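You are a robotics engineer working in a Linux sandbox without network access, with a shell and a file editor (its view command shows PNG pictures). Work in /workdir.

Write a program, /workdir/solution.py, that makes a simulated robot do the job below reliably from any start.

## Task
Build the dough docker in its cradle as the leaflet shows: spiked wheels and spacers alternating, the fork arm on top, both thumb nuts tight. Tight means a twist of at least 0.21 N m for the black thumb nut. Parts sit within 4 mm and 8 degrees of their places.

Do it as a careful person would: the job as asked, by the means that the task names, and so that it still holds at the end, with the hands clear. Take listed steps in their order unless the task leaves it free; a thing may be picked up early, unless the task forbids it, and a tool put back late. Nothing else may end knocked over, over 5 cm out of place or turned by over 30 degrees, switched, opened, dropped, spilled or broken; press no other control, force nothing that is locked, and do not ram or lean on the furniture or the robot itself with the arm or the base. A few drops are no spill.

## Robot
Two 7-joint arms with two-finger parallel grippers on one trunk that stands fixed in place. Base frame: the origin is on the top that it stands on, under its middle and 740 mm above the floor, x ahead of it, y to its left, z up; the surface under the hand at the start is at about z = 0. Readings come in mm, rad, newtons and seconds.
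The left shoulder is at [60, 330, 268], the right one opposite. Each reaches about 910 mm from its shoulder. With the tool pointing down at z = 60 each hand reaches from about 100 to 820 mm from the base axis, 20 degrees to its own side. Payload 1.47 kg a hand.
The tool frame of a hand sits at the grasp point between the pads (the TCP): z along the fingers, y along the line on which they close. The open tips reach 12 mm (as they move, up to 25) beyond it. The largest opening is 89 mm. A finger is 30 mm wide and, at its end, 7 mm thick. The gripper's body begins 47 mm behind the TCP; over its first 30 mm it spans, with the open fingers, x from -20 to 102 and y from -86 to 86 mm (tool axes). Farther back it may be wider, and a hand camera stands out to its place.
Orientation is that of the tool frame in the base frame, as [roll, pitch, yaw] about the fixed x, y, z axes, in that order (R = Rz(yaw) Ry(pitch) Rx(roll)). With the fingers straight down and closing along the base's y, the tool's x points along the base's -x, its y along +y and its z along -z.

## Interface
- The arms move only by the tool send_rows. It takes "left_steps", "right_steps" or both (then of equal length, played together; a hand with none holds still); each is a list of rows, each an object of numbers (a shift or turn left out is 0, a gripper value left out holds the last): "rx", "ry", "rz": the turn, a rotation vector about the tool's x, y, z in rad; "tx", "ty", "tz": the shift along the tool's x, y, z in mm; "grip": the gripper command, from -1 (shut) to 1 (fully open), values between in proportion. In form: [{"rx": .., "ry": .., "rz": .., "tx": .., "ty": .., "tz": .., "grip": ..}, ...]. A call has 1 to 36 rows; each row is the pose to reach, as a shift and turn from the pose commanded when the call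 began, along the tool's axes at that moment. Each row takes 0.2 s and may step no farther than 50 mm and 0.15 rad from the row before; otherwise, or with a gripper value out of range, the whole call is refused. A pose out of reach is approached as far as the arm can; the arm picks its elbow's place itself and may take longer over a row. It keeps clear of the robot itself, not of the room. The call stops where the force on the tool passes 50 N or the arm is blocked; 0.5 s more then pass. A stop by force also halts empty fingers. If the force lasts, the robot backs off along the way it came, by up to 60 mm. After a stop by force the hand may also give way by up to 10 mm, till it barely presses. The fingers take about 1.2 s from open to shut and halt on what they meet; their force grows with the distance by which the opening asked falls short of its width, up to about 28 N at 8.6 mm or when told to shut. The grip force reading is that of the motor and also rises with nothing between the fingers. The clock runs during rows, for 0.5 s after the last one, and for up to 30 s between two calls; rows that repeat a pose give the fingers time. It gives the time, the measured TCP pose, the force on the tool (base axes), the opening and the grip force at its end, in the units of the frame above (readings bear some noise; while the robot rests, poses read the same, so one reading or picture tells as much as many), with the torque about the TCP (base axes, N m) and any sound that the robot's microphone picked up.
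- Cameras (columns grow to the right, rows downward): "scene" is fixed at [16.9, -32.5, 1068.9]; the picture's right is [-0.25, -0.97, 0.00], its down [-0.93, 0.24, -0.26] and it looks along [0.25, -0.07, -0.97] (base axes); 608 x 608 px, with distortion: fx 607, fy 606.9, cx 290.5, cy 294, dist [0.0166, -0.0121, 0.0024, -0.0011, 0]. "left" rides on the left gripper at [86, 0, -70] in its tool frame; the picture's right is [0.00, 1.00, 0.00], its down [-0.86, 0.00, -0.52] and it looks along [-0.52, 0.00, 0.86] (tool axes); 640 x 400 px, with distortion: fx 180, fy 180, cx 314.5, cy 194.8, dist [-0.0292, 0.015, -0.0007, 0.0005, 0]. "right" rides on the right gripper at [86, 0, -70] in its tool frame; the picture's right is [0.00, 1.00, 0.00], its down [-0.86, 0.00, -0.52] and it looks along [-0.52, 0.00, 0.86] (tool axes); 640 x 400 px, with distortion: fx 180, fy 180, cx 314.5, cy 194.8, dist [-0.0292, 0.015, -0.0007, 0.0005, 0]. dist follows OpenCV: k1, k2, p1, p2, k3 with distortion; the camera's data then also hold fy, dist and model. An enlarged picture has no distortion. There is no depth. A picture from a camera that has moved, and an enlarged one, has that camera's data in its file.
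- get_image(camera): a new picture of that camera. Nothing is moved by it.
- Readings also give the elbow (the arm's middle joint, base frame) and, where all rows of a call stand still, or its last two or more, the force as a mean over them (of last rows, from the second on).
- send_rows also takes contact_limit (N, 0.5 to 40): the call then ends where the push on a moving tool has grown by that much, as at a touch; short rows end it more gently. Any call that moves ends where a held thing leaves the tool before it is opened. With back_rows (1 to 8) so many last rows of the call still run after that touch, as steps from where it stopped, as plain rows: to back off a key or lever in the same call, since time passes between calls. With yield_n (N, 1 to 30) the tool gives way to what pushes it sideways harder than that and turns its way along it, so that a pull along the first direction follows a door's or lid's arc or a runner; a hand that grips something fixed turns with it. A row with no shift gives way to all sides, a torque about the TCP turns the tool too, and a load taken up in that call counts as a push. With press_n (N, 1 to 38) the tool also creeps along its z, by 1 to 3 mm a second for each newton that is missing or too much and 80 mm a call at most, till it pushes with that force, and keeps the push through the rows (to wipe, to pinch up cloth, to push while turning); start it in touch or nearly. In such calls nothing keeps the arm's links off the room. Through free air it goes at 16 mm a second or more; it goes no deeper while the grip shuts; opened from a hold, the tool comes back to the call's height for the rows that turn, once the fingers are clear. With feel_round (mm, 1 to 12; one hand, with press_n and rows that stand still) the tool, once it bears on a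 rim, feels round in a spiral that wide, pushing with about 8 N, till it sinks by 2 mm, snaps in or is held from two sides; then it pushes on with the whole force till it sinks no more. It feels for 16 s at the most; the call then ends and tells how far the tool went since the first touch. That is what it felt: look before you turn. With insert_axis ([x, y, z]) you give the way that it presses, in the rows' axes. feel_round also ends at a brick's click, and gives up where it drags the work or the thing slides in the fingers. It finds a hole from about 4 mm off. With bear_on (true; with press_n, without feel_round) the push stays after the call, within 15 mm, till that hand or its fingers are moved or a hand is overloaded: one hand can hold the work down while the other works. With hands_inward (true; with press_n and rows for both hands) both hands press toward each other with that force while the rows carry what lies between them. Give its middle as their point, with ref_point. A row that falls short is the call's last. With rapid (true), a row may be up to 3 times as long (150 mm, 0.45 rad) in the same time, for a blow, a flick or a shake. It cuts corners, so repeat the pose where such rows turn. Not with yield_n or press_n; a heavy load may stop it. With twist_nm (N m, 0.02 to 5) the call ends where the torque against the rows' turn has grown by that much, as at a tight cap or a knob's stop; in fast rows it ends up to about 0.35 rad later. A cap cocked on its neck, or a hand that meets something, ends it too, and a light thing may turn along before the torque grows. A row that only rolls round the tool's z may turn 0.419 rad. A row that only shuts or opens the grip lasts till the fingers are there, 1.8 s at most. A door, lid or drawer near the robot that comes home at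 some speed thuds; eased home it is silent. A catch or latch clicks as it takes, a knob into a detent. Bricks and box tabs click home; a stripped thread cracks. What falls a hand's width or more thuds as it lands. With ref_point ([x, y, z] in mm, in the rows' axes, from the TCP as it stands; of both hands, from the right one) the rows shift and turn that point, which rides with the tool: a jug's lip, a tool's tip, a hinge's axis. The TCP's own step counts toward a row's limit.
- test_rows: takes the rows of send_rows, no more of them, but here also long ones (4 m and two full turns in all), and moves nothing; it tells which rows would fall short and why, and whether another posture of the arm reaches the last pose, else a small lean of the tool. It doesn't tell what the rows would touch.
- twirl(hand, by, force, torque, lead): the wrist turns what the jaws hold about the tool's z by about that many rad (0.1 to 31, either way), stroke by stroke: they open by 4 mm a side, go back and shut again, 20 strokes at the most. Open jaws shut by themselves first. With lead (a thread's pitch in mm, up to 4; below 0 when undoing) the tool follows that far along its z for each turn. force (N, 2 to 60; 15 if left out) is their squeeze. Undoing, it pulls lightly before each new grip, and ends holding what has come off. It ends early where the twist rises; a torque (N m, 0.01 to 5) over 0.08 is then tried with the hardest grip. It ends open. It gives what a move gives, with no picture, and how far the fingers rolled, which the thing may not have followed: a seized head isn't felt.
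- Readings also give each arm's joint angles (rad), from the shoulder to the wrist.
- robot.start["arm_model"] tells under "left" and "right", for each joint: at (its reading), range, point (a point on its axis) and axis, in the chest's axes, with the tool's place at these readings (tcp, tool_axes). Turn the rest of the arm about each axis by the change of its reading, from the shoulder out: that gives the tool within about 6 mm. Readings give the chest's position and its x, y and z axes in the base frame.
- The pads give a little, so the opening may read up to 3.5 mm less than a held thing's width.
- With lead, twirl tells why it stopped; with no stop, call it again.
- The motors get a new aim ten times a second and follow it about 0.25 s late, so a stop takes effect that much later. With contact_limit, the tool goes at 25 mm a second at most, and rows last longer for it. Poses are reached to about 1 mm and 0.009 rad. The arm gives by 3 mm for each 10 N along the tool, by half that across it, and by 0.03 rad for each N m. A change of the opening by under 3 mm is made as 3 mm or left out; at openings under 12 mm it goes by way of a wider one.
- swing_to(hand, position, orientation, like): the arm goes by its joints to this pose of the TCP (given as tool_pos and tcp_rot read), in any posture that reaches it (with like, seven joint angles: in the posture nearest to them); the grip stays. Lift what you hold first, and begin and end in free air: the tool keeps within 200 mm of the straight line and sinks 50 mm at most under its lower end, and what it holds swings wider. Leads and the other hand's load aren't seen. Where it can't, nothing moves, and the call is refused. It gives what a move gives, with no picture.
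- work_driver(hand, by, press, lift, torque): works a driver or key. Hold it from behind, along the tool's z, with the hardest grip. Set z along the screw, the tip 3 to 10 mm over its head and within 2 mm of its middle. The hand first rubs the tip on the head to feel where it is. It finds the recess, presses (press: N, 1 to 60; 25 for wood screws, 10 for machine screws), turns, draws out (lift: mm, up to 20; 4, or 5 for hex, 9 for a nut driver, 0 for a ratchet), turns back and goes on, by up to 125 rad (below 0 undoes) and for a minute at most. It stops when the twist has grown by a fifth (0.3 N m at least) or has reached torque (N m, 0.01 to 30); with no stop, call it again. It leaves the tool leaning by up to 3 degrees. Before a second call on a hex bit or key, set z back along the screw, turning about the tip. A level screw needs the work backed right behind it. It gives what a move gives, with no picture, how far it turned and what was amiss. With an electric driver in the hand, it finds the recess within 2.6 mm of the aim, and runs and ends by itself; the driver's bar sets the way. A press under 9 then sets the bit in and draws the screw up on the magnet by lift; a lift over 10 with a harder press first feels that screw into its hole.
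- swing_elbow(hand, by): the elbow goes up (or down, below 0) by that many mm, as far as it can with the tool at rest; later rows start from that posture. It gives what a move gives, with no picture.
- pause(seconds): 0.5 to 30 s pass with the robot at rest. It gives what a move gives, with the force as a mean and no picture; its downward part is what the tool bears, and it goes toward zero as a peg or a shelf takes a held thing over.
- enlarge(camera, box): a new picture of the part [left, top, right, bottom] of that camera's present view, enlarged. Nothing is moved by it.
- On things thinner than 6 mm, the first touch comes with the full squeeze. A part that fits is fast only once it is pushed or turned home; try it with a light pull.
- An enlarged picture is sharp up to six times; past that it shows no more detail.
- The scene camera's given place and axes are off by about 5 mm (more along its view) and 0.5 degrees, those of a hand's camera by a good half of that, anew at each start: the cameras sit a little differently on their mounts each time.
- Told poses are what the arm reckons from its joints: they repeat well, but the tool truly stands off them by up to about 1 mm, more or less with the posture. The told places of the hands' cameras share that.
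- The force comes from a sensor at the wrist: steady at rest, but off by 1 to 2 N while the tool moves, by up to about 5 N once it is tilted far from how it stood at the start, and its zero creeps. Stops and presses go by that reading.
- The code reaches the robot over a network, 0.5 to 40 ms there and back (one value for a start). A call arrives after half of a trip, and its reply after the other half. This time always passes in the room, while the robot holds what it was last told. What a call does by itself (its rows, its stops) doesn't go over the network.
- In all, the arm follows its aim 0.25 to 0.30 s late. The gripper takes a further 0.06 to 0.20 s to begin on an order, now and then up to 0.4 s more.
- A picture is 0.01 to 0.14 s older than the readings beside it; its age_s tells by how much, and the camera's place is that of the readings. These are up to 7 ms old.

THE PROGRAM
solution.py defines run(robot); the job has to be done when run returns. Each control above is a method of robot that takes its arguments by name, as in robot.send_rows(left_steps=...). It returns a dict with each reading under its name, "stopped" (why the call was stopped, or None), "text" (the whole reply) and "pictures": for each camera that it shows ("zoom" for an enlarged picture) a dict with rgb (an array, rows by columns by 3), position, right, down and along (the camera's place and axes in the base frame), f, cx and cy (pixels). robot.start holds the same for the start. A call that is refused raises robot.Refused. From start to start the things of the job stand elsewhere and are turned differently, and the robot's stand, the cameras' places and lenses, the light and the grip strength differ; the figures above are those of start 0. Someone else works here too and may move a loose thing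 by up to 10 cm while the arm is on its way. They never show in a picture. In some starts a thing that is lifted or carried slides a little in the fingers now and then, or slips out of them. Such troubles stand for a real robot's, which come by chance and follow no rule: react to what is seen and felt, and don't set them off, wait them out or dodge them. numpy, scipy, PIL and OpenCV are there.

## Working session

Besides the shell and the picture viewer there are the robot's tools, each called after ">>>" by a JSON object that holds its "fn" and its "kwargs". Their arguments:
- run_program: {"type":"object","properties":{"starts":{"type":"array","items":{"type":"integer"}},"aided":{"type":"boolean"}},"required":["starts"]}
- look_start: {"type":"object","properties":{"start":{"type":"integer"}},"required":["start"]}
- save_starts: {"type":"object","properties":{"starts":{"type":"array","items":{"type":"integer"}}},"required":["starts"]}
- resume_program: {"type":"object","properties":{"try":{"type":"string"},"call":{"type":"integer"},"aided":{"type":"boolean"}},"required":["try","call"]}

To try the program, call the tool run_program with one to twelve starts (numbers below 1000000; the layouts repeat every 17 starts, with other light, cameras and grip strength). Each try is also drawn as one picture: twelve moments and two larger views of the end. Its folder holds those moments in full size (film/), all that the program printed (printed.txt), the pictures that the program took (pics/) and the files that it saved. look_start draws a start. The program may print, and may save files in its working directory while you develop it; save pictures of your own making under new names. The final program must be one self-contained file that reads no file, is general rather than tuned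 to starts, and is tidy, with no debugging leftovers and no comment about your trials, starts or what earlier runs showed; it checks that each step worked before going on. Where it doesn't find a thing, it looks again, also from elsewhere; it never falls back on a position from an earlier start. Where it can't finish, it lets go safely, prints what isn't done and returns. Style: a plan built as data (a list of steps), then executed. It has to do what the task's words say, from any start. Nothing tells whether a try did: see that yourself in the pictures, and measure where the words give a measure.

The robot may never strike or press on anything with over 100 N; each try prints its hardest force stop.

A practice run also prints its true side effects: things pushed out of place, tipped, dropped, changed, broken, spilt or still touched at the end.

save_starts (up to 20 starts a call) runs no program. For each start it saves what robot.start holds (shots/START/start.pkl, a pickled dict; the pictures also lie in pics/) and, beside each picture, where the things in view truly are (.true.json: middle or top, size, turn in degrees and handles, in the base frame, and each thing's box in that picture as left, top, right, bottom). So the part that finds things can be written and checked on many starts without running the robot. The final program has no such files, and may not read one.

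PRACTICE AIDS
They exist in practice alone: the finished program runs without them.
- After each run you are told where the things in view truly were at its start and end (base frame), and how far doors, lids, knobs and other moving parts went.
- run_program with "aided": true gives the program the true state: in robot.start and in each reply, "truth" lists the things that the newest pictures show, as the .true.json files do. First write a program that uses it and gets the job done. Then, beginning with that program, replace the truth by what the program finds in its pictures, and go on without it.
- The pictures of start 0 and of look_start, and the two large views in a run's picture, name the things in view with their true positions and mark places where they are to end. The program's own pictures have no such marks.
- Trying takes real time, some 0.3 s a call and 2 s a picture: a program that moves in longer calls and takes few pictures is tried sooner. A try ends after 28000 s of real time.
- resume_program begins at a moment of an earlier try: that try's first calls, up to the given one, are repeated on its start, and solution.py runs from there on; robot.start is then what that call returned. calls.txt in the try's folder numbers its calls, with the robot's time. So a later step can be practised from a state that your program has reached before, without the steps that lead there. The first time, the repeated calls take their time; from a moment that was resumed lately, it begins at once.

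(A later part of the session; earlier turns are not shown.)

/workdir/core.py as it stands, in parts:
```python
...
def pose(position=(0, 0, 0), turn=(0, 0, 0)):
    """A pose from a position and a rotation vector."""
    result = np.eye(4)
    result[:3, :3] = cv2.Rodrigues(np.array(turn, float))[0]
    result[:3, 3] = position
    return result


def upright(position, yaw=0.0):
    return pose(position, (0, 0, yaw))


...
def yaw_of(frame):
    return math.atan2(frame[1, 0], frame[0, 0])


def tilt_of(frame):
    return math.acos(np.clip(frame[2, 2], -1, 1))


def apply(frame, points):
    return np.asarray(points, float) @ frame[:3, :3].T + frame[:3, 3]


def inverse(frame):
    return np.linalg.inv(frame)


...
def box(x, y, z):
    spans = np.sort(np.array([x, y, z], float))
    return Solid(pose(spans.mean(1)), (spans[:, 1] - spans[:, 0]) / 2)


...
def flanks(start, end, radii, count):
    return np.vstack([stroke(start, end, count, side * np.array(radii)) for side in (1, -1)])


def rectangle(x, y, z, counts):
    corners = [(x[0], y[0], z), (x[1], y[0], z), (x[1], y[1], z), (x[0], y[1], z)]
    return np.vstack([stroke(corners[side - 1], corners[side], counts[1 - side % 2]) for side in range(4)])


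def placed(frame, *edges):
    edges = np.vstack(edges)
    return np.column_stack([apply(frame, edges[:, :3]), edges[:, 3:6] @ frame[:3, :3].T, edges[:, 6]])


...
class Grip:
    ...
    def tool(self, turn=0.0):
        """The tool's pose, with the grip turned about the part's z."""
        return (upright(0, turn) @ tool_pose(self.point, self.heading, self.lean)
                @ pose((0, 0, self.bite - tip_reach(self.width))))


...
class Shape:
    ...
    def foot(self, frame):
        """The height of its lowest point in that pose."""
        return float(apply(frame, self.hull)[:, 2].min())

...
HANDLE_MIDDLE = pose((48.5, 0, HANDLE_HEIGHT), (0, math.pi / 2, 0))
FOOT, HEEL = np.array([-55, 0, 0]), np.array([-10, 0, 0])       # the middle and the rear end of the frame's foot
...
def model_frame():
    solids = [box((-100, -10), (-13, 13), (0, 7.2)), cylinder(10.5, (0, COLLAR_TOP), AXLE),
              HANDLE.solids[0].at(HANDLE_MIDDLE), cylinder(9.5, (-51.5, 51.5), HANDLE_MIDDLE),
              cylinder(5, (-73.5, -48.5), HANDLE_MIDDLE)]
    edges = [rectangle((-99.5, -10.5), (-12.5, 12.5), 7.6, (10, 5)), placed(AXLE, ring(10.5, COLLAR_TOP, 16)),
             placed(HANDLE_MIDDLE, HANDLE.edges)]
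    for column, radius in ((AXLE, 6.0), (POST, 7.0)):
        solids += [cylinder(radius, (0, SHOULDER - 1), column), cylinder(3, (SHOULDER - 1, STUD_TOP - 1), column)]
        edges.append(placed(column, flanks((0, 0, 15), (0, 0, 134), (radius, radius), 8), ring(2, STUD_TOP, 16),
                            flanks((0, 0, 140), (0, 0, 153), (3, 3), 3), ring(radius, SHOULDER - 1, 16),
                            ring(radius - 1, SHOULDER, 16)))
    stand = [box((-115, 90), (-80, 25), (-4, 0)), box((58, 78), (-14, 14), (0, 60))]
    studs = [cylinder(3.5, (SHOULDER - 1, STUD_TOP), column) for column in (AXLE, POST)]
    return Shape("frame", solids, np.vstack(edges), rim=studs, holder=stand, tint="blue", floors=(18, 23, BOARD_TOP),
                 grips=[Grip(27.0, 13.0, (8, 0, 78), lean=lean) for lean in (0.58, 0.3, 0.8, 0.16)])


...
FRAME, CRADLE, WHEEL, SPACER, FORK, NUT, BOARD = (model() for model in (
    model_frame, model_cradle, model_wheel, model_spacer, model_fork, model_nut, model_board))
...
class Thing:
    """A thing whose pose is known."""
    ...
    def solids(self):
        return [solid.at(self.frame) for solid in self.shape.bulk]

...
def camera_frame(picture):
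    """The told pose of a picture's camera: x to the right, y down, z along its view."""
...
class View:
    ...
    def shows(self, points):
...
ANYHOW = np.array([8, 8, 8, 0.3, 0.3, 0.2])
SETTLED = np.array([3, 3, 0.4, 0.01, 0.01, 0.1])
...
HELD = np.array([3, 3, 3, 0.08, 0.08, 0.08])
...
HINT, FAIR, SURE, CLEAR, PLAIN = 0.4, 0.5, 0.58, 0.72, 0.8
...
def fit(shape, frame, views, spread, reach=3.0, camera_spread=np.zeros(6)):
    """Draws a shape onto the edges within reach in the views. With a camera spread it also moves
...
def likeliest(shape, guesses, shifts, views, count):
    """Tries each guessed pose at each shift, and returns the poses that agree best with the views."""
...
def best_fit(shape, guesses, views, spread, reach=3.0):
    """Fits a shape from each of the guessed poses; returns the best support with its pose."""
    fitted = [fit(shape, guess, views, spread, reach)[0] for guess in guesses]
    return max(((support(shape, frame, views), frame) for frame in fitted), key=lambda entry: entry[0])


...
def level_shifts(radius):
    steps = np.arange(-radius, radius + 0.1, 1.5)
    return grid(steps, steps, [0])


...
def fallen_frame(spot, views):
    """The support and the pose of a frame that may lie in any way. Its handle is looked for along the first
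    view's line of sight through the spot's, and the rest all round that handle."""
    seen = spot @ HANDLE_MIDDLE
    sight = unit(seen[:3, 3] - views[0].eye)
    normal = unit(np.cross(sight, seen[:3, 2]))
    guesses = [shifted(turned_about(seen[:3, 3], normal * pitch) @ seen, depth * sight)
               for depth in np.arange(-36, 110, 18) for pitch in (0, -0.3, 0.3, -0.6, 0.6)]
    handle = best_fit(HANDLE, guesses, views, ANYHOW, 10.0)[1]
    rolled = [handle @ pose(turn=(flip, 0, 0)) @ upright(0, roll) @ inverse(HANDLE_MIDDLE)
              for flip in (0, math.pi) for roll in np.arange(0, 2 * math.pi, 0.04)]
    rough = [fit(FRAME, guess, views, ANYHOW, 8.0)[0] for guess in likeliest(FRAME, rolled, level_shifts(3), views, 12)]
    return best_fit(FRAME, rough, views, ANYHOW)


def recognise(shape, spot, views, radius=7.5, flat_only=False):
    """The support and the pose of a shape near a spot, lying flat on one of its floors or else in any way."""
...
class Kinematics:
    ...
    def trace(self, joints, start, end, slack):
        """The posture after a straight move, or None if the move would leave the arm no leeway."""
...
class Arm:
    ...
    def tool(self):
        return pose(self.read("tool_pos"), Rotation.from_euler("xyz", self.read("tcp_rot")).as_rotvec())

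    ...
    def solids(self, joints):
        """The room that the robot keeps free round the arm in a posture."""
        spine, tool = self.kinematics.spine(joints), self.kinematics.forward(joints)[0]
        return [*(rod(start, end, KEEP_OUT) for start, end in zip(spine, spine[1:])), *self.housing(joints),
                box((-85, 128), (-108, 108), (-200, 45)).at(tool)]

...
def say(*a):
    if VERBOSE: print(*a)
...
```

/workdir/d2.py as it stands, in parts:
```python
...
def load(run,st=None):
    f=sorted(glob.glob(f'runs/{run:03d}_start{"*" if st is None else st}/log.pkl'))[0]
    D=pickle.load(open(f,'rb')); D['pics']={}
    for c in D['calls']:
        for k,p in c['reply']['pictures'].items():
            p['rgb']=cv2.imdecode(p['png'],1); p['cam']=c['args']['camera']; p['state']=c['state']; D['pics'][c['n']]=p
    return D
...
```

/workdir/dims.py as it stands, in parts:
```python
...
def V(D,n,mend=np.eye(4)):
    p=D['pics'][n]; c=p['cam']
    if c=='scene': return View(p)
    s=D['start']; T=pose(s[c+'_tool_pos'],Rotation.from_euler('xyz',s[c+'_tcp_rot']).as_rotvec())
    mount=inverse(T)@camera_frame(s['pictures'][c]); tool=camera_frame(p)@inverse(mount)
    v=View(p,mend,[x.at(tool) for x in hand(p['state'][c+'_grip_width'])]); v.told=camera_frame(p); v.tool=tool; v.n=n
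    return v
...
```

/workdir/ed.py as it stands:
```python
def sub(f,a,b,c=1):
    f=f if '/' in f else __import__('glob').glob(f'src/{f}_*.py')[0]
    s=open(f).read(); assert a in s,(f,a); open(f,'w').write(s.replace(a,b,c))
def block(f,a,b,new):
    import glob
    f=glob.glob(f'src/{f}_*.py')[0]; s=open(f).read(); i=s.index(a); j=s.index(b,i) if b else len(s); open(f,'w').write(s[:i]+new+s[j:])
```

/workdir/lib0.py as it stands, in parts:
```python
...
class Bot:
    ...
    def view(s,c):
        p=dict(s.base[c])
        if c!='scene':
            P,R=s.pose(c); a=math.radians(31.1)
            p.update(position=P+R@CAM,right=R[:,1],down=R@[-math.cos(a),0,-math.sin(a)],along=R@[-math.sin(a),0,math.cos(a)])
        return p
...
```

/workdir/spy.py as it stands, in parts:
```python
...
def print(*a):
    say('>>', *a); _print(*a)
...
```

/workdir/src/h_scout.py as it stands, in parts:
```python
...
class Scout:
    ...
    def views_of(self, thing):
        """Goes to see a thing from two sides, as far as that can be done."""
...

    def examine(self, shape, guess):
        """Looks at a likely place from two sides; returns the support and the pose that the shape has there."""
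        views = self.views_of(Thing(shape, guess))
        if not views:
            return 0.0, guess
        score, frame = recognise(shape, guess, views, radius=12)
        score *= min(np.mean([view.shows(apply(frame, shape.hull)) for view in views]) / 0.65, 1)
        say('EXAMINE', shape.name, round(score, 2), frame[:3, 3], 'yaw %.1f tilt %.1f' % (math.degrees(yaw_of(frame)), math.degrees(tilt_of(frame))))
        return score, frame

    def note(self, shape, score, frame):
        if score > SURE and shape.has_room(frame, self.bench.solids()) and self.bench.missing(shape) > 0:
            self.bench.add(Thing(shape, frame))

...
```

```bash
cd /workdir && cat > t78.py <<'E'
from dims import *
import sys,copy
num=lambda s:[float(x) for x in re.findall(r'-?\d+\.?\d*(?:e-?\d+)?',s)]
def variant(top,extra):
    sh=copy.copy(FRAME); sh.solids=[box((-100,-10),(-13,13),(0,top-.4))]+FRAME.solids[1:]
    e=FRAME.edges.copy(); e[:30,2]=top
    if extra: e=np.vstack([e,rectangle((-99.7,-10.3),(-12.7,12.7),.3,(6,2)),placed(HANDLE_MIDDLE,flanks((0,0,-65),(0,0,-53),(5,5),3))])
    sh.edges=e; return sh
VAR=[FRAME,variant(5.7,0),variant(5.7,1)]
if __name__=='__main__':
  rows={}
  for st in map(int,sys.argv[1:]):
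    run=44; D=load(run,st); mend={}; s=D['start']; yaw=None; k=0; kk=0
    for l in open(f'runs/{run:03d}_start{st}/trace.txt'):
        if l.startswith('CALIBRATE'):
            v=num(l); mend[l.split()[1]]=pose(v[6:9],np.radians(v[9:12]))
        if l.startswith('LEVEL'):
            for c in mend:
                T=pose(s[c+'_tool_pos'],Rotation.from_euler('xyz',s[c+'_tcp_rot']).as_rotvec()); m=inverse(T)@camera_frame(s['pictures'][c])
                mend[c]=inverse(m)@pose((0,0,num(l)[0]))@m@mend[c]
        if l[0]=='#' and 'enlarge' in l: n=int(l.split()[0][1:])
        if l.startswith('EXAMINE frame') and yaw is None: yaw=math.radians(num(l)[4])
        if l.startswith('PICK'): kind=l.split()[2]
        what=None
        if l.startswith('follow frame') and kind=='frame':
            v=V(D,n,mend[D['pics'][n]['cam']]); P=upright(num(l)[1:4],yaw); sp=SETTLED; what='stand'
        if l.startswith('held') and kind=='frame':
            v=V(D,n,mend[D['pics'][n]['cam']]); L=min((inverse(g.tool()) for g in FRAME.grips),key=lambda L:np.linalg.norm(L[:3,3]-num(l)[1:4])); L[:3,3]=num(l)[1:4]; P=v.tool@L; sp=HELD; what='held'
        if what:
            r=[best_fit(sh,[P],[v],sp,2.0) for sh in VAR]
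            d=[apply(inverse(r[0][1])@f,FOOT)-FOOT for _,f in r[1:]]
            print(st,what,[round(x[0],2) for x in r],*d,flush=True)
        if l.startswith('CHECK frame'): break
E
time OMP_NUM_THREADS=1 python3 t78.py 154 155 156 157 159 161 162 163
```

```text
154 stand [0.74, 0.75, 0.75] [ 0.11  0.3  -0.05] [ 0.06  0.34 -0.03]
154 stand [0.75, 0.75, 0.75] [-0.11 -0.16  0.04] [ 0.04 -0.07 -0.01]
154 held [0.76, 0.77, 0.81] [-0.13  0.03  0.22] [-0.11  0.31  0.2 ]
154 held [0.77, 0.75, 0.77] [-0.08  0.11  0.55] [-0.1   0.11  0.51]
155 stand [0.79, 0.79, 0.79] [-0.11  0.03  0.07] [-0.18  0.03  0.1 ]
155 stand [0.81, 0.81, 0.81] [ 0.   -0.27 -0.01] [ 0.01 -0.34 -0.01]
155 held [0.87, 0.89, 0.9] [-0.58 -0.06  0.27] [-0.56  0.04  0.28]
155 held [0.92, 0.92, 0.91] [-0.21 -0.07  0.13] [-0.16  0.03  0.13]
156 stand [0.82, 0.82, 0.82] [-0.03 -0.09  0.02] [-0.04 -0.04  0.02]
156 stand [0.8, 0.8, 0.8] [0.   0.03 0.01] [-0.04 -0.01  0.02]
156 held [0.89, 0.9, 0.9] [-0.07 -0.04  0.26] [-0.07 -0.15  0.26]
156 held [0.64, 0.65, 0.67] [ 0.06 -0.06  0.65] [ 0.01 -0.11  0.6 ]
157 stand [0.77, 0.77, 0.77] [-0.09  0.    0.05] [-0.1  -0.03  0.05]
157 stand [0.8, 0.79, 0.8] [-0.14 -0.15  0.04] [-0.1  -0.19  0.03]
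157 held [0.91, 0.91, 0.91] [-0.08  0.02  0.08] [-0.14  0.03  0.34]
157 held [0.92, 0.91, 0.92] [-0.1   0.04  0.16] [-0.07  0.11  0.2 ]
159 stand [0.74, 0.74, 0.75] [ 0.04  0.04 -0.03] [-0.02 -0.01  0.  ]
159 stand [0.75, 0.75, 0.76] [ 0.03  0.01 -0.  ] [-0.06  0.02  0.03]
159 held [0.66, 0.63, 0.67] [0.03 0.04 0.11] [-0.02  0.22  0.04]
159 held [0.62, 0.63, 0.62] [-0.86 -0.11 -0.42] [-0.61  0.02  0.06]
161 stand [0.79, 0.79, 0.79] [-0.01  0.06 -0.  ] [ 0.    0.05 -0.  ]
161 stand [0.8, 0.8, 0.8] [ 0.07 -0.01 -0.02] [ 0.12 -0.01 -0.05]
161 held [0.88, 0.89, 0.89] [0.05 0.   0.03] [-0.01  0.08 -0.06]
161 held [0.89, 0.88, 0.88] [-0.21 -0.25  0.35] [-0.18 -0.18  0.4 ]
162 stand [0.78, 0.78, 0.78] [-0.09 -0.01  0.05] [-0.08 -0.02  0.05]
162 stand [0.8, 0.8, 0.8] [-0.01  0.04  0.  ] [-0.01  0.01 -0.  ]
162 held [0.47, 0.5, 0.49] [ 0.03 -0.43 -0.26] [ 0.09 -0.23 -0.  ]
162 held [0.56, 0.56, 0.62] [ 0.01 -0.    0.7 ] [0.11 0.02 1.09]
163 stand [0.78, 0.77, 0.78] [-0.11 -0.04  0.05] [-0.21 -0.11  0.09]
163 stand [0.76, 0.76, 0.77] [ 0.36  0.18 -0.14] [-0.02  0.02 -0.  ]
163 held [0.89, 0.91, 0.91] [ 0.07 -0.02  0.09] [ 0.07 -0.06  0.09]
163 held [0.91, 0.9, 0.88] [-0.1  -0.01  0.34] [-0.1  -0.04  0.37]
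163 held [0.47, 0.45, 0.45] [ 0.06 -0.15  0.11] [-0.07  0.02 -0.48]
real	0m23.240s
user	0m19.861s
sys	0m3.280s
```

```bash
cd /workdir && cat > t79.py <<'E'
from t78 import *
cases=pickle.load(open('fallen.pkl','rb')); fits=pickle.load(open('fallen_fit.pkl','rb'))
R=[]
for i,(c,f) in enumerate(zip(cases,fits)):
    r=[best_fit(sh,[f[1]],c[4],ANYHOW,2.0)[0] for sh in VAR]; print(i,c[1],np.array(r), 'foot %.1f'%FRAME.foot(f[1])); R.append(r)
print(np.mean(R,0))
E
time OMP_NUM_THREADS=1 python3 t79.py
```

```text
0 164 [0.62 0.66 0.67] foot 14.8
1 164 [0.65 0.68 0.68] foot 12.8
2 164 [0.59 0.66 0.67] foot 13.5
3 164 [0.71 0.74 0.74] foot 14.0
4 158 [0.63 0.68 0.68] foot 14.7
5 158 [0.59 0.67 0.67] foot 15.4
6 158 [0.62 0.66 0.67] foot 13.9
7 158 [0.67 0.67 0.67] foot 14.4
8 12 [0.62 0.67 0.67] foot 15.6
9 12 [0.57 0.64 0.64] foot 14.2
10 12 [0.59 0.6  0.55] foot -49.8
11 12 [0.59 0.66 0.66] foot 14.1
12 13 [0.66 0.69 0.69] foot 0.2
13 13 [0.69 0.74 0.75] foot -0.0
14 13 [0.7  0.74 0.74] foot 0.2
15 3 [0.72 0.74 0.73] foot 13.6
16 3 [0.62 0.67 0.68] foot 14.8
17 3 [0.79 0.81 0.77] foot 14.9
18 4 [0.56 0.63 0.62] foot 0.7
19 4 [0.58 0.64 0.65] foot 0.5
20 4 [0.57 0.67 0.67] foot 0.3
21 4 [0.58 0.65 0.64] foot 0.5
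22 9 [0.58 0.59 0.55] foot -47.2
23 9 [0.68 0.74 0.75] foot 14.9
24 9 [0.65 0.7  0.71] foot 14.7
25 9 [0.6  0.6  0.57] foot -47.3
[0.63 0.68 0.67]
real	0m11.694s
user	0m11.165s
sys	0m0.517s
```

```bash
cd /workdir && cat > e_tmp.py <<'E'
from ed import *
sub('c','box((-100, -10), (-13, 13), (0, 7.2))','box((-100, -10), (-13, 13), (0, 5.3))')
sub('c','rectangle((-99.5, -10.5), (-12.5, 12.5), 7.6, (10, 5))','rectangle((-99.5, -10.5), (-12.5, 12.5), 5.7, (10, 5))')
sub('e','''    rough = [fit(FRAME, guess, views, ANYHOW, 8.0)[0] for guess in likeliest(FRAME, rolled, level_shifts(3), views, 12)]
''','''    rolled = [guess for guess in rolled if FRAME.foot(guess) > -15] or [spot]
    rough = [fit(FRAME, guess, views, ANYHOW, 8.0)[0] for guess in likeliest(FRAME, rolled, level_shifts(3), views, 12)]
''')
block('h','    def examine(','    def note(','''    def examine(self, shape, guess, repeat=True):
        """Looks at a likely place from two sides, and once more if the shape turns out to lie well away from it.
        Returns the support and the pose that the shape has there."""
        views = self.views_of(Thing(shape, guess))
        if not views:
            return 0.0, guess
        score, frame = recognise(shape, guess, views, radius=12)
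        if repeat and score > FAIR and np.linalg.norm((frame - guess)[:3, 3]) > 30:
            return self.examine(shape, frame, repeat=False)
        score *= min(np.mean([view.shows(apply(frame, shape.hull)) for view in views]) / 0.65, 1)
        say('EXAMINE', shape.name, round(score, 2), frame[:3, 3], 'yaw %.1f tilt %.1f' % (math.degrees(yaw_of(frame)), math.degrees(tilt_of(frame))))
        return score, frame

''')
E
python3 e_tmp.py && sed -n 55,75p src/h_scout.py && python3 build.py e9.py
```

```text
    def sightings(self, shape, tiles):
        """The spots in the tiles at which a shape may lie, even on top of a small part, each with its view."""
        small = [thing for thing in self.bench.things if thing.shape not in (shape, FRAME, CRADLE)]
        return [(spot, view.behind(self.bench.screens(Thing(shape, spot)))) for _, view, area in tiles
                for spot in spots(shape, view.behind(self.bench.screens(*small)), area)]

    def examine(self, shape, guess, repeat=True):
        """Looks at a likely place from two sides, and once more if the shape turns out to lie well away from it.
        Returns the support and the pose that the shape has there."""
        views = self.views_of(Thing(shape, guess))
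        if not views:
            return 0.0, guess
        score, frame = recognise(shape, guess, views, radius=12)
        if repeat and score > FAIR and np.linalg.norm((frame - guess)[:3, 3]) > 30:
            return self.examine(shape, frame, repeat=False)
        score *= min(np.mean([view.shows(apply(frame, shape.hull)) for view in views]) / 0.65, 1)
        say('EXAMINE', shape.name, round(score, 2), frame[:3, 3], 'yaw %.1f tilt %.1f' % (math.degrees(yaw_of(frame)), math.degrees(tilt_of(frame))))
        return score, frame

    def note(self, shape, score, frame):
```

>>> {"fn": "run_program", "kwargs": {"starts": [12,13,3,4,9]}}

```text
start 12: the program ran to its end; ended at 556 s after 169 calls; force stops 0; side effects: none; picture: runs/045_start12/film.png
truly, at the start (base frame, mm): docker cradle middle [324.0, -185.0, 56.0], turned 177.0 degrees; docker frame middle [420.0, -465.0, 95.0], turned -90.0 degrees; spiked wheel middle [405.0, 20.0, 31.0], turned -90.0 degrees; spacer middle [388.0, -314.0, 19.0], turned -99.0 degrees; spiked wheel middle [405.0, 108.0, 31.0], turned -90.0 degrees; spacer middle [289.0, -426.0, 19.0], turned 47.0 degrees; spiked wheel middle [405.0, 196.0, 31.0], turned -90.0 degrees; spacer middle [309.0, -541.0, 19.0], turned 11.0 degrees; spiked wheel middle [315.0, 20.0, 31.0], turned -90.0 degrees; spacer middle [193.0, -481.0, 19.0], turned -128.0 degrees; spiked wheel middle [315.0, 108.0, 31.0], turned -90.0 degrees; spacer middle [173.0, -379.0, 19.0], turned 54.0 degrees; spiked wheel middle [315.0, 196.0, 31.0], turned -90.0 degrees; spacer middle [214.0, -427.0, 19.0], turned -108.0 degrees; spiked wheel middle [225.0, 20.0, 31.0], turned -90.0 degrees; fork arm middle [361.0, -460.0, 29.0],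 turned -90.0 degrees
truly, at the end (base frame, mm): docker cradle middle [324.0, -185.0, 56.0], turned 177.0 degrees; docker frame middle [273.0, -407.0, 28.0], turned -148.0 degrees; spiked wheel middle [405.0, 20.0, 31.0], turned -90.0 degrees; spacer middle [388.0, -314.0, 19.0], turned -99.0 degrees; spiked wheel middle [405.0, 108.0, 31.0], turned -90.0 degrees; spacer middle [289.0, -426.0, 19.0], turned 47.0 degrees; spiked wheel middle [405.0, 196.0, 31.0], turned -90.0 degrees; spacer middle [309.0, -541.0, 19.0], turned 11.0 degrees; spiked wheel middle [315.0, 20.0, 31.0], turned -90.0 degrees; spacer middle [193.0, -487.0, 19.0], turned -117.0 degrees; spiked wheel middle [315.0, 108.0, 31.0], turned -90.0 degrees; spacer middle [173.0, -379.0, 19.0], turned 54.0 degrees; spiked wheel middle [315.0, 196.0, 31.0], turned -90.0 degrees; spacer middle [156.0, -477.0, 19.0], turned -97.0 degrees; spiked wheel middle [225.0, 20.0, 31.0], turned -90.0 degrees; fork arm middle [361.0, -466.0, 29.0], turned -91.0 degrees
Trouble with the frame in the cradle: the frame slipped out of the fingers (dev).
Trouble with the frame in the cradle: neither hand can get hold of the frame.
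Trouble with the frame in the cradle: neither hand can get hold of the frame.
Trouble with the frame in the cradle: neither hand can get hold of the frame.
Not done: frame in the cradle.

start 13: the program ran to its end; ended at 449 s after 175 calls; force stops 0; side effects: none; picture: runs/045_start13/film.png
truly, at the start (base frame, mm): docker cradle middle [296.0, -193.0, 56.0], turned 140.0 degrees; docker frame middle [420.0, -465.0, 95.0], turned -90.0 degrees; spiked wheel middle [405.0, 20.0, 31.0], turned -90.0 degrees; spacer middle [300.0, -370.0, 19.0], turned -90.0 degrees; spiked wheel middle [405.0, 108.0, 31.0], turned -90.0 degrees; spacer middle [289.0, -568.0, 19.0], turned 118.0 degrees; spiked wheel middle [405.0, 196.0, 31.0], turned -90.0 degrees; spacer middle [308.0, -428.0, 19.0], turned -148.0 degrees; spiked wheel middle [315.0, 20.0, 31.0], turned -90.0 degrees; spacer middle [171.0, -552.0, 19.0], turned -111.0 degrees; spiked wheel middle [315.0, 108.0, 31.0], turned -90.0 degrees; spacer middle [150.0, -478.0, 19.0], turned -130.0 degrees; spiked wheel middle [315.0, 196.0, 31.0], turned -90.0 degrees; spacer middle [193.0, -420.0, 19.0], turned -55.0 degrees; spiked wheel middle [225.0, 20.0, 31.0], turned -90.0 degrees; fork arm middle [361.0, -460.0, 29.0], turned -90.0 degrees
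truly, at the end (base frame, mm): docker cradle middle [297.0, -193.0, 56.0], turned 140.0 degrees; docker frame middle [281.0, -181.0, 100.0], turned 140.0 degrees; spiked wheel middle [405.0, 20.0, 31.0], turned -90.0 degrees; spacer middle [300.0, -370.0, 19.0], turned -90.0 degrees; spiked wheel middle [405.0, 108.0, 31.0], turned -90.0 degrees; spacer middle [289.0, -568.0, 19.0], turned 118.0 degrees; spiked wheel middle [405.0, 196.0, 31.0], turned -90.0 degrees; spacer middle [308.0, -428.0, 19.0], turned -148.0 degrees; spiked wheel middle [315.0, 20.0, 31.0], turned -90.0 degrees; spacer middle [171.0, -552.0, 19.0], turned -111.0 degrees; spiked wheel middle [315.0, 108.0, 31.0], turned -90.0 degrees; spacer middle [150.0, -478.0, 19.0], turned -130.0 degrees; spiked wheel middle [315.0, 196.0, 31.0], turned -90.0 degrees; spacer middle [193.0, -420.0, 19.0], turned -55.0 degrees; spiked wheel middle [225.0, 20.0, 31.0], turned -90.0 degrees; fork arm middle [361.0, -460.0, 29.0], turned -90.0 degrees
Trouble with the frame in the cradle: the frame slipped out of the fingers (dev).
The dough docker is built.

start 3: the program ran to its end; ended at 621 s after 279 calls; force stops 0; side effects: none; picture: runs/045_start3/film.png
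truly, at the start (base frame, mm): docker cradle middle [342.0, -207.0, 56.0], turned 45.0 degrees; docker frame middle [470.0, -515.0, 95.0], turned -90.0 degrees; spiked wheel middle [455.0, -30.0, 31.0], turned -90.0 degrees; spacer middle [504.0, -341.0, 19.0], turned -174.0 degrees; spiked wheel middle [455.0, 58.0, 31.0], turned -90.0 degrees; spacer middle [350.0, -482.0, 19.0], turned -90.0 degrees; spiked wheel middle [455.0, 146.0, 31.0], turned -90.0 degrees; spacer middle [352.0, -621.0, 19.0], turned 113.0 degrees; spiked wheel middle [365.0, -30.0, 31.0], turned -90.0 degrees; spacer middle [221.0, -454.0, 19.0], turned 148.0 degrees; spiked wheel middle [365.0, 58.0, 31.0], turned -90.0 degrees; spacer middle [221.0, -596.0, 19.0], turned 103.0 degrees; spiked wheel middle [365.0, 146.0, 31.0], turned -90.0 degrees; spacer middle [275.0, -435.0, 19.0], turned -165.0 degrees; spiked wheel middle [275.0, -30.0, 31.0], turned -90.0 degrees; fork arm middle [411.0, -510.0, 29.0], turned -90.0 degrees
truly, at the end (base frame, mm): docker cradle middle [342.0, -207.0, 56.0], turned 45.0 degrees; docker frame middle [316.0, 5.0, 30.0], turned 18.0 degrees; spiked wheel middle [455.0, -30.0, 31.0], turned -90.0 degrees; spacer middle [504.0, -341.0, 19.0], turned -174.0 degrees; spiked wheel middle [455.0, 58.0, 31.0], turned -90.0 degrees; spacer middle [350.0, -482.0, 19.0], turned -90.0 degrees; spiked wheel middle [455.0, 146.0, 31.0], turned -90.0 degrees; spacer middle [352.0, -621.0, 19.0], turned 113.0 degrees; spiked wheel middle [366.0, -30.0, 31.0], turned -95.0 degrees; spacer middle [221.0, -454.0, 19.0], turned 148.0 degrees; spiked wheel middle [365.0, 59.0, 31.0], turned -92.0 degrees; spacer middle [221.0, -596.0, 19.0], turned 103.0 degrees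; spiked wheel middle [365.0, 146.0, 31.0], turned -90.0 degrees; spacer middle [275.0, -435.0, 19.0], turned -165.0 degrees; spiked wheel middle [328.0, -13.0, 40.0], turned -62.0 degrees; fork arm middle [411.0, -510.0, 29.0], turned -90.0 degrees
Trouble with the frame in the cradle: the frame slipped out of the fingers.
Trouble with the frame in the cradle: the frame slipped out of the fingers (dev).
Trouble with the frame in the cradle: the frame is not to be seen.
Trouble with the frame in the cradle: the frame is not to be seen.
Not done: frame in the cradle.

start 4: the program ran to its end; ended at 640 s after 280 calls; force stops 0; side effects: none; picture: runs/045_start4/film.png
truly, at the start (base frame, mm): docker cradle middle [340.0, -153.0, 56.0], turned -54.0 degrees; docker frame middle [420.0, -465.0, 95.0], turned -90.0 degrees; spiked wheel middle [405.0, 20.0, 31.0], turned -90.0 degrees; spacer middle [284.0, -371.0, 19.0], turned -112.0 degrees; spiked wheel middle [405.0, 108.0, 31.0], turned -90.0 degrees; spacer middle [303.0, -574.0, 19.0], turned 8.0 degrees; spiked wheel middle [405.0, 196.0, 31.0], turned -90.0 degrees; spacer middle [300.0, -494.0, 19.0], turned -90.0 degrees; spiked wheel middle [315.0, 20.0, 31.0], turned -90.0 degrees; spacer middle [196.0, -406.0, 19.0], turned -137.0 degrees; spiked wheel middle [315.0, 108.0, 31.0], turned -90.0 degrees; spacer middle [156.0, -528.0, 19.0], turned -121.0 degrees; spiked wheel middle [315.0, 196.0, 31.0], turned -90.0 degrees; spacer middle [229.0, -547.0, 19.0], turned 8.0 degrees; spiked wheel middle [225.0, 20.0, 31.0], turned -90.0 degrees; fork arm middle [361.0, -460.0, 29.0], turned -90.0 degrees
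truly, at the end (base frame, mm): docker cradle middle [340.0, -153.0, 56.0], turned -54.0 degrees; docker frame middle [464.0, -251.0, 75.0], turned -52.0 degrees; spiked wheel middle [405.0, 20.0, 31.0], turned -90.0 degrees; spacer middle [284.0, -371.0, 19.0], turned -112.0 degrees; spiked wheel middle [405.0, 108.0, 31.0], turned -90.0 degrees; spacer middle [303.0, -574.0, 19.0], turned 8.0 degrees; spiked wheel middle [405.0, 196.0, 31.0], turned -90.0 degrees; spacer middle [300.0, -494.0, 19.0], turned -90.0 degrees; spiked wheel middle [315.0, 20.0, 31.0], turned -90.0 degrees; spacer middle [196.0, -406.0, 19.0], turned -137.0 degrees; spiked wheel middle [315.0, 108.0, 31.0], turned -90.0 degrees; spacer middle [156.0, -528.0, 19.0], turned -121.0 degrees; spiked wheel middle [315.0, 196.0, 31.0], turned -90.0 degrees; spacer middle [229.0, -547.0, 19.0], turned 8.0 degrees; spiked wheel middle [225.0, 20.0, 31.0], turned -90.0 degrees; fork arm middle [361.0, -460.0, 29.0], turned -90.0 degrees
Trouble with the frame in the cradle: the frame slipped out of the fingers.
Trouble with the frame in the cradle: the frame slipped out of the fingers (dev).
Trouble with the frame in the cradle: the frame is not to be seen.
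Trouble with the frame in the cradle: the frame is not to be seen.
Not done: frame in the cradle.

start 9: the program ran to its end; ended at 532 s after 177 calls; force stops 0; side effects: none; picture: runs/045_start9/film.png
truly, at the start (base frame, mm): docker cradle middle [286.0, -9.0, 56.0], turned 2.0 degrees; docker frame middle [420.0, -365.0, 95.0], turned -90.0 degrees; spiked wheel middle [405.0, 120.0, 31.0], turned -90.0 degrees; spacer middle [423.0, -138.0, 19.0], turned 60.0 degrees; spiked wheel middle [405.0, 208.0, 31.0], turned -90.0 degrees; spacer middle [275.0, -348.0, 19.0], turned 163.0 degrees; spiked wheel middle [405.0, 296.0, 31.0], turned -90.0 degrees; spacer middle [293.0, -402.0, 19.0], turned -4.0 degrees; spiked wheel middle [315.0, 120.0, 31.0], turned -90.0 degrees; spacer middle [156.0, -285.0, 19.0], turned 139.0 degrees; spiked wheel middle [315.0, 208.0, 31.0], turned -90.0 degrees; spacer middle [195.0, -336.0, 19.0], turned -113.0 degrees; spiked wheel middle [315.0, 296.0, 31.0], turned -90.0 degrees; spacer middle [257.0, -473.0, 19.0], turned 4.0 degrees; spiked wheel middle [225.0, 120.0, 31.0], turned -90.0 degrees; fork arm middle [361.0, -360.0, 29.0], turned -90.0 degrees
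truly, at the end (base frame, mm): docker cradle middle [286.0, -9.0, 56.0], turned 2.0 degrees; docker frame middle [569.0, -277.0, 14.0], turned -99.0 degrees; spiked wheel middle [405.0, 120.0, 31.0], turned -90.0 degrees; spacer middle [423.0, -138.0, 19.0], turned 60.0 degrees; spiked wheel middle [405.0, 208.0, 31.0], turned -90.0 degrees; spacer middle [275.0, -348.0, 19.0], turned 163.0 degrees; spiked wheel middle [405.0, 296.0, 31.0], turned -90.0 degrees; spacer middle [293.0, -402.0, 19.0], turned -4.0 degrees; spiked wheel middle [315.0, 120.0, 31.0], turned -90.0 degrees; spacer middle [156.0, -285.0, 19.0], turned 139.0 degrees; spiked wheel middle [315.0, 208.0, 31.0], turned -90.0 degrees; spacer middle [195.0, -336.0, 19.0], turned -113.0 degrees; spiked wheel middle [315.0, 296.0, 31.0], turned -90.0 degrees; spacer middle [257.0, -473.0, 19.0], turned 4.0 degrees; spiked wheel middle [225.0, 120.0, 31.0], turned -90.0 degrees; fork arm middle [361.0, -360.0, 29.0], turned -90.0 degrees
Trouble with the frame in the cradle: the frame slipped out of the fingers (dev).
Trouble with the frame in the cradle: neither hand can get hold of the frame.
Trouble with the frame in the cradle: neither hand can get hold of the frame.
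Trouble with the frame in the cradle: neither hand can get hold of the frame.
Not done: frame in the cradle.
```

```bash
cd /workdir; for s in 13 12 9 3 4; do echo "=== $s"; awk '/slipped out/{f=1} f' runs/045_start$s/trace.txt | grep -E "^(>>|EXAMINE|PICK|LAY|held|hints frame|CHECK|DROP|follow frame)|leant|stopped" | cut -c1-210 | head -34; done
```

```text
=== 13
>> Trouble with the frame in the cradle: the frame slipped out of the fingers (dev).
hints frame True [(np.float64(0.24), [419.0, -455.0, 18.0])]
EXAMINE frame 0.7 [ 418.98 -455.19   17.75] yaw -90.2 tilt 0.1
PICK right frame [ 418.98 -455.19   18.  ] heading -90 tilt 33 [-36.05   0.    81.44] 27.0
follow frame 0.67 [ 419.93 -455.44   18.03] by [ 0.95 -0.24  0.03] [ 0.25 -0.24 -0.21]
follow frame 0.73 [ 419.82 -455.73   18.05] by [-0.11 -0.3   0.02] [ 0.   -0.11  0.  ]
held 0.84 [-34.8    0.8   82.82] by [1.22 0.63 1.04] [ 0.16  0.49 -0.14]
held 0.8 [-34.76   0.41  82.8 ] by [ 0.04 -0.39 -0.02] [0.02 0.05 0.11]
#160 434s send_ r {'contact_limit': 4.0} [270.9, -173.0, 119.9] F [-0.6, 0.3, -3.3] M [0.0, -0.07, 0.03] w 26.7 27.9 stopped in row 6 (right hand): the force on the tool changed by as much as was asked; the com
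#164 437s send_ r {'contact_limit': 4.0} [273.2, -175.0, 117.2] F [-0.8, 0.5, -4.0] M [0.05, -0.04, 0.03] w 26.7 28.1 stopped in row 5 (right hand): the force on the tool changed by as much as was asked; the co
#168 440s send_ r {'contact_limit': 4.0} [270.8, -172.2, 112.2] F [-1.5, 1.2, -3.4] M [0.08, -0.04, 0.06] w 26.7 28.0 stopped in row 5 (right hand): the force on the tool changed by as much as was asked; the co
CHECK frame in the cradle 0.63 [-0.86  0.8   0.01] [-0.05  0.36 -0.03]
>> The dough docker is built.
=== 12
>> Trouble with the frame in the cradle: the frame slipped out of the fingers (dev).
hints frame True []
hints frame False []
hints frame True []
hints frame False [(np.float64(0.29), [233.0, -342.0, 25.0]), (np.float64(0.29), [233.0, -342.0, 25.0]), (np.float64(0.11), [232.0, -342.0, 25.0]), (np.float64(0.11), [232.0, -342.0, 25.0])]
EXAMINE frame 0.69 [ 232.82 -341.01   26.41] yaw -148.3 tilt 89.7
>> Trouble with the frame in the cradle: neither hand can get hold of the frame.
hints frame True []
hints frame False [(np.float64(0.25), [233.0, -341.0, 27.0]), (np.float64(0.25), [233.0, -341.0, 27.0])]
EXAMINE frame 0.69 [ 232.72 -341.29   27.45] yaw -148.2 tilt 90.0
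>> Trouble with the frame in the cradle: neither hand can get hold of the frame.
hints frame True []
hints frame False [(np.float64(0.12), [251.0, -402.0, 155.0]), (np.float64(0.12), [251.0, -402.0, 155.0])]
EXAMINE frame 0.67 [ 232.59 -341.38   26.04] yaw -148.3 tilt 89.6
>> Trouble with the frame in the cradle: neither hand can get hold of the frame.
>> Not done: frame in the cradle.
=== 9
>> Trouble with the frame in the cradle: the frame slipped out of the fingers (dev).
hints frame True []
hints frame False [(np.float64(0.25), [490.0, -262.0, 16.0]), (np.float64(0.25), [490.0, -262.0, 16.0])]
EXAMINE frame 0.59 [ 492.37 -262.91   12.4 ] yaw -99.6 tilt 89.7
>> Trouble with the frame in the cradle: neither hand can get hold of the frame.
hints frame True []
hints frame False [(np.float64(0.12), [492.0, -264.0, 19.0]), (np.float64(0.12), [492.0, -264.0, 19.0])]
EXAMINE frame 0.63 [ 491.69 -263.55   12.34] yaw -99.4 tilt 88.7
>> Trouble with the frame in the cradle: neither hand can get hold of the frame.
hints frame True []
hints frame False []
hints frame True []
hints frame False [(np.float64(0.22), [493.0, -264.0, 10.0]), (np.float64(0.22), [493.0, -264.0, 10.0]), (np.float64(0.0), [443.0, -328.0, 45.0]), (np.float64(0.0), [443.0, -328.0, 45.0])]
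EXAMINE frame 0.67 [ 492.49 -265.25   13.02] yaw -99.3 tilt 89.6
EXAMINE frame 0.27 [ 534.09 -395.62  131.11] yaw -56.3 tilt 115.0
>> Trouble with the frame in the cradle: neither hand can get hold of the frame.
>> Not done: frame in the cradle.
=== 3
>> Trouble with the frame in the cradle: the frame slipped out of the fingers.
hints frame True [(np.float64(0.36), [470.0, -525.0, 18.0]), (np.float64(0.01), [472.0, -623.0, 18.0])]
EXAMINE frame 0.72 [ 469.67 -524.88   17.86] yaw -89.5 tilt 0.1
PICK right frame [ 469.67 -524.88   18.  ] heading -90 tilt 33 [-36.05   0.    81.44] 27.0
follow frame 0.76 [ 470.04 -524.74   17.97] by [ 0.37  0.14 -0.03] [-0.12  0.1  -0.06]
follow frame 0.76 [ 469.93 -525.08   17.82] by [-0.11 -0.34 -0.15] [-0.03 -0.13 -0.  ]
DROP frame u 0.93 speed 99 [ 402.5 -118.1  290.4]
>> Trouble with the frame in the cradle: the frame slipped out of the fingers (dev).
hints frame True []
hints frame False []
hints frame True []
hints frame False []
hints frame True []
hints frame False []
hints frame True []
hints frame False []
>> Trouble with the frame in the cradle: the frame is not to be seen.
hints frame True []
hints frame False []
hints frame True []
hints frame False []
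hints frame True []
hints frame False []
hints frame True []
hints frame False []
>> Trouble with the frame in the cradle: the frame is not to be seen.
>> Not done: frame in the cradle.
=== 4
>> Trouble with the frame in the cradle: the frame slipped out of the fingers.
hints frame True [(np.float64(0.34), [421.0, -467.0, 18.0])]
EXAMINE frame 0.75 [ 421.55 -467.06   17.89] yaw -89.8 tilt 0.1
PICK right frame [ 421.55 -467.06   18.  ] heading -90 tilt 17 [-15.41   0.    88.69] 27.0
follow frame 0.73 [ 420.82 -466.78   18.  ] by [-0.73  0.28 -0.  ] [-0.13 -0.06  0.04]
follow frame 0.76 [ 420.81 -466.72   18.02] by [-0.01  0.06  0.02] [-0.    0.04 -0.02]
DROP frame u 0.89 speed 71 [ 444.5 -239.   256.2]
>> Trouble with the frame in the cradle: the frame slipped out of the fingers (dev).
hints frame True []
hints frame False []
hints frame True []
hints frame False []
hints frame True []
hints frame False []
hints frame True []
hints frame False []
>> Trouble with the frame in the cradle: the frame is not to be seen.
hints frame True []
hints frame False []
hints frame True []
hints frame False []
hints frame True []
hints frame False []
hints frame True []
hints frame False []
>> Trouble with the frame in the cradle: the frame is not to be seen.
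>> Not done: frame in the cradle.
```

```bash
cd /workdir && for s in 3 4 13; do echo "=== $s"; awk '/^PICK/{f=1} f' runs/045_start$s/trace.txt | awk '{print} /slipped out/{exit}' | cut -c1-260; done
```

```text
=== 3
PICK right frame [ 469.59 -516.37   18.  ] heading -90 tilt 33 [-36.05   0.    81.44] 27.0
#115 320s swing r  [469.6, -531.6, 260.0] F [0.1, 0.1, -0.5] M [0.01, 0.02, 0.02] w 88.8 0.1
#116 321s send_ r  [469.6, -531.5, 259.9] F [0.0, 0.2, -0.5] M [0.0, 0.01, 0.01] w 47.2 0.0
#117 enlarge right 
follow frame 0.78 [ 470.14 -515.79   17.96] by [ 0.55  0.58 -0.04] [-0.07  0.01 -0.  ]
#118 326s send_ r {'contact_limit': 7.0} [470.1, -530.3, 150.5] F [0.1, 0.1, 0.1] M [-0.05, 0.03, 0.03] w 47.2 0.0
#119 enlarge right 
follow frame 0.74 [ 470.14 -515.69   17.8 ] by [ 0.    0.1  -0.16] [ 0.07  0.08 -0.05]
#120 328s send_ r {'contact_limit': 7.0} [470.3, -530.4, 130.5] F [0.3, -0.1, 0.0] M [-0.01, 0.03, 0.04] w 47.2 0.1
#121 331s send_ r {'contact_limit': 5.0} [470.0, -530.5, 105.9] F [0.3, 0.1, 0.3] M [-0.06, 0.04, 0.04] w 47.2 0.1
#122 332s send_ r  [470.1, -530.5, 106.0] F [0.8, 0.2, 0.4] M [-0.06, 0.04, 0.04] w 26.8 20.0
#123 334s send_ r {'contact_limit': 7.0} [470.4, -530.6, 130.4] F [0.2, 0.2, -4.1] M [-0.13, 0.02, 0.03] w 26.8 19.3
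#124 335s send_ r  [470.1, -530.7, 210.8] F [-0.1, 0.4, -0.5] M [-0.02, 0.0, 0.01] w 0.0 15.2 stopped in row 4 (right hand): the held thing left the tool; the commanded pose is now the measured one
#125 336s send_ r  [470.2, -530.7, 211.0] F [-0.4, 0.2, -0.4] M [-0.01, -0.04, -0.01] w 38.8 0.0
>> Trouble with the frame in the cradle: the frame slipped out of the fingers.
=== 4
PICK right frame [ 420.99 -466.31   18.  ] heading -90 tilt 33 [-36.05   0.    81.44] 27.0
#116 319s swing l  [224.1, 468.4, 389.1] F [0.1, 0.3, -0.4] M [-0.04, 0.01, -0.01] w 88.9 0.0
#117 323s swing r  [421.2, -481.1, 259.7] F [0.2, 0.0, 1.2] M [-0.08, 0.02, 0.04] w 88.9 0.1
#118 324s send_ r  [421.1, -481.2, 259.6] F [0.0, 0.0, 1.0] M [-0.07, -0.01, 0.03] w 47.2 0.0
#119 enlarge right 
follow frame 0.71 [ 420.43 -465.33   18.03] by [-0.56  0.99  0.03] [-0.12  0.09  0.05]
#120 330s send_ r {'contact_limit': 7.0} [420.3, -479.3, 150.8] F [0.6, 0.3, 1.1] M [-0.12, 0.07, 0.08] w 47.2 0.0
#121 enlarge right 
follow frame 0.72 [ 420.48 -465.33   18.08] by [0.05 0.   0.05] [ 0.02  0.03 -0.01]
#122 331s send_ r {'contact_limit': 7.0} [420.6, -479.6, 131.3] F [0.2, 0.0, 1.1] M [-0.09, 0.02, 0.05] w 47.2 0.1
#123 334s send_ r {'contact_limit': 5.0} [420.6, -479.9, 105.6] F [0.1, 0.3, 1.2] M [-0.14, 0.01, 0.05] w 47.2 0.1
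#124 336s send_ r  [420.5, -479.9, 105.7] F [-0.2, 0.1, 1.3] M [-0.1, 0.01, 0.06] w 26.9 28.1
#125 338s send_ r {'contact_limit': 7.0} [420.4, -480.6, 134.0] F [-0.1, 0.4, 1.9] M [-0.11, 0.02, 0.04] w 0.0 22.1 stopped in row 3 (right hand): the held thing left the tool; the commanded pose is now the measured one
#126 339s send_ r  [420.4, -480.6, 134.0] F [0.2, 0.1, 0.9] M [-0.08, 0.01, 0.03] w 38.8 0.1
>> Trouble with the frame in the cradle: the frame slipped out of the fingers.
=== 13
PICK right frame [ 419.06 -465.7    18.  ] heading -90 tilt 33 [-36.05   0.    81.44] 27.0
#117 345s swing l  [224.6, 469.3, 389.1] F [-0.1, -0.5, 0.3] M [0.08, -0.03, 0.01] w 88.8 0.0
#118 348s swing r  [419.5, -480.1, 260.2] F [-0.7, -0.4, -0.4] M [0.1, -0.09, -0.08] w 88.8 0.0
#119 350s send_ r  [419.4, -480.0, 260.0] F [-0.9, -0.2, -0.4] M [0.07, -0.1, -0.08] w 46.8 0.1
#120 enlarge right 
follow frame 0.66 [ 419.37 -465.99   18.02] by [ 0.31 -0.29  0.02] [-0.16 -0.29 -0.01]
#121 355s send_ r {'contact_limit': 7.0} [419.4, -480.5, 151.4] F [-0.9, -0.4, -0.4] M [0.09, -0.11, -0.08] w 46.8 0.1
#122 enlarge right 
follow frame 0.71 [ 419.36 -466.28   18.04] by [-0.01 -0.29  0.02] [ 0.02 -0.16 -0.01]
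#123 357s send_ r {'contact_limit': 7.0} [420.0, -480.0, 131.4] F [-0.8, -0.2, -0.6] M [0.07, -0.09, -0.08] w 46.8 0.0
#124 360s send_ r {'contact_limit': 5.0} [419.8, -480.4, 106.0] F [-0.8, -0.3, -0.4] M [0.07, -0.09, -0.07] w 46.8 0.1
#125 361s send_ r  [419.8, -480.4, 105.9] F [-0.6, -0.3, -0.4] M [0.08, -0.07, -0.07] w 26.7 28.0
#126 363s send_ r {'contact_limit': 7.0} [420.2, -480.8, 130.8] F [-0.9, -0.2, -4.7] M [0.0, -0.1, -0.09] w 26.7 28.3
#127 364s send_ r  [419.6, -480.4, 257.7] F [-0.7, -0.2, -4.9] M [0.01, -0.08, -0.08] w 26.7 27.8
DROP frame u 0.00 speed 49 [ 419.6 -480.4  257.7]
#128 367s send_ r  [418.7, -441.5, 257.7] F [-0.8, -0.2, -0.6] M [0.07, -0.08, -0.07] w 88.3 0.1 heard: thud
#129 369s send_ r  [418.7, -441.5, 258.6] F [-0.8, -0.2, -0.6] M [0.09, -0.09, -0.08] w 0.0 22.3
>> Trouble with the frame in the cradle: the frame slipped out of the fingers (dev).
```

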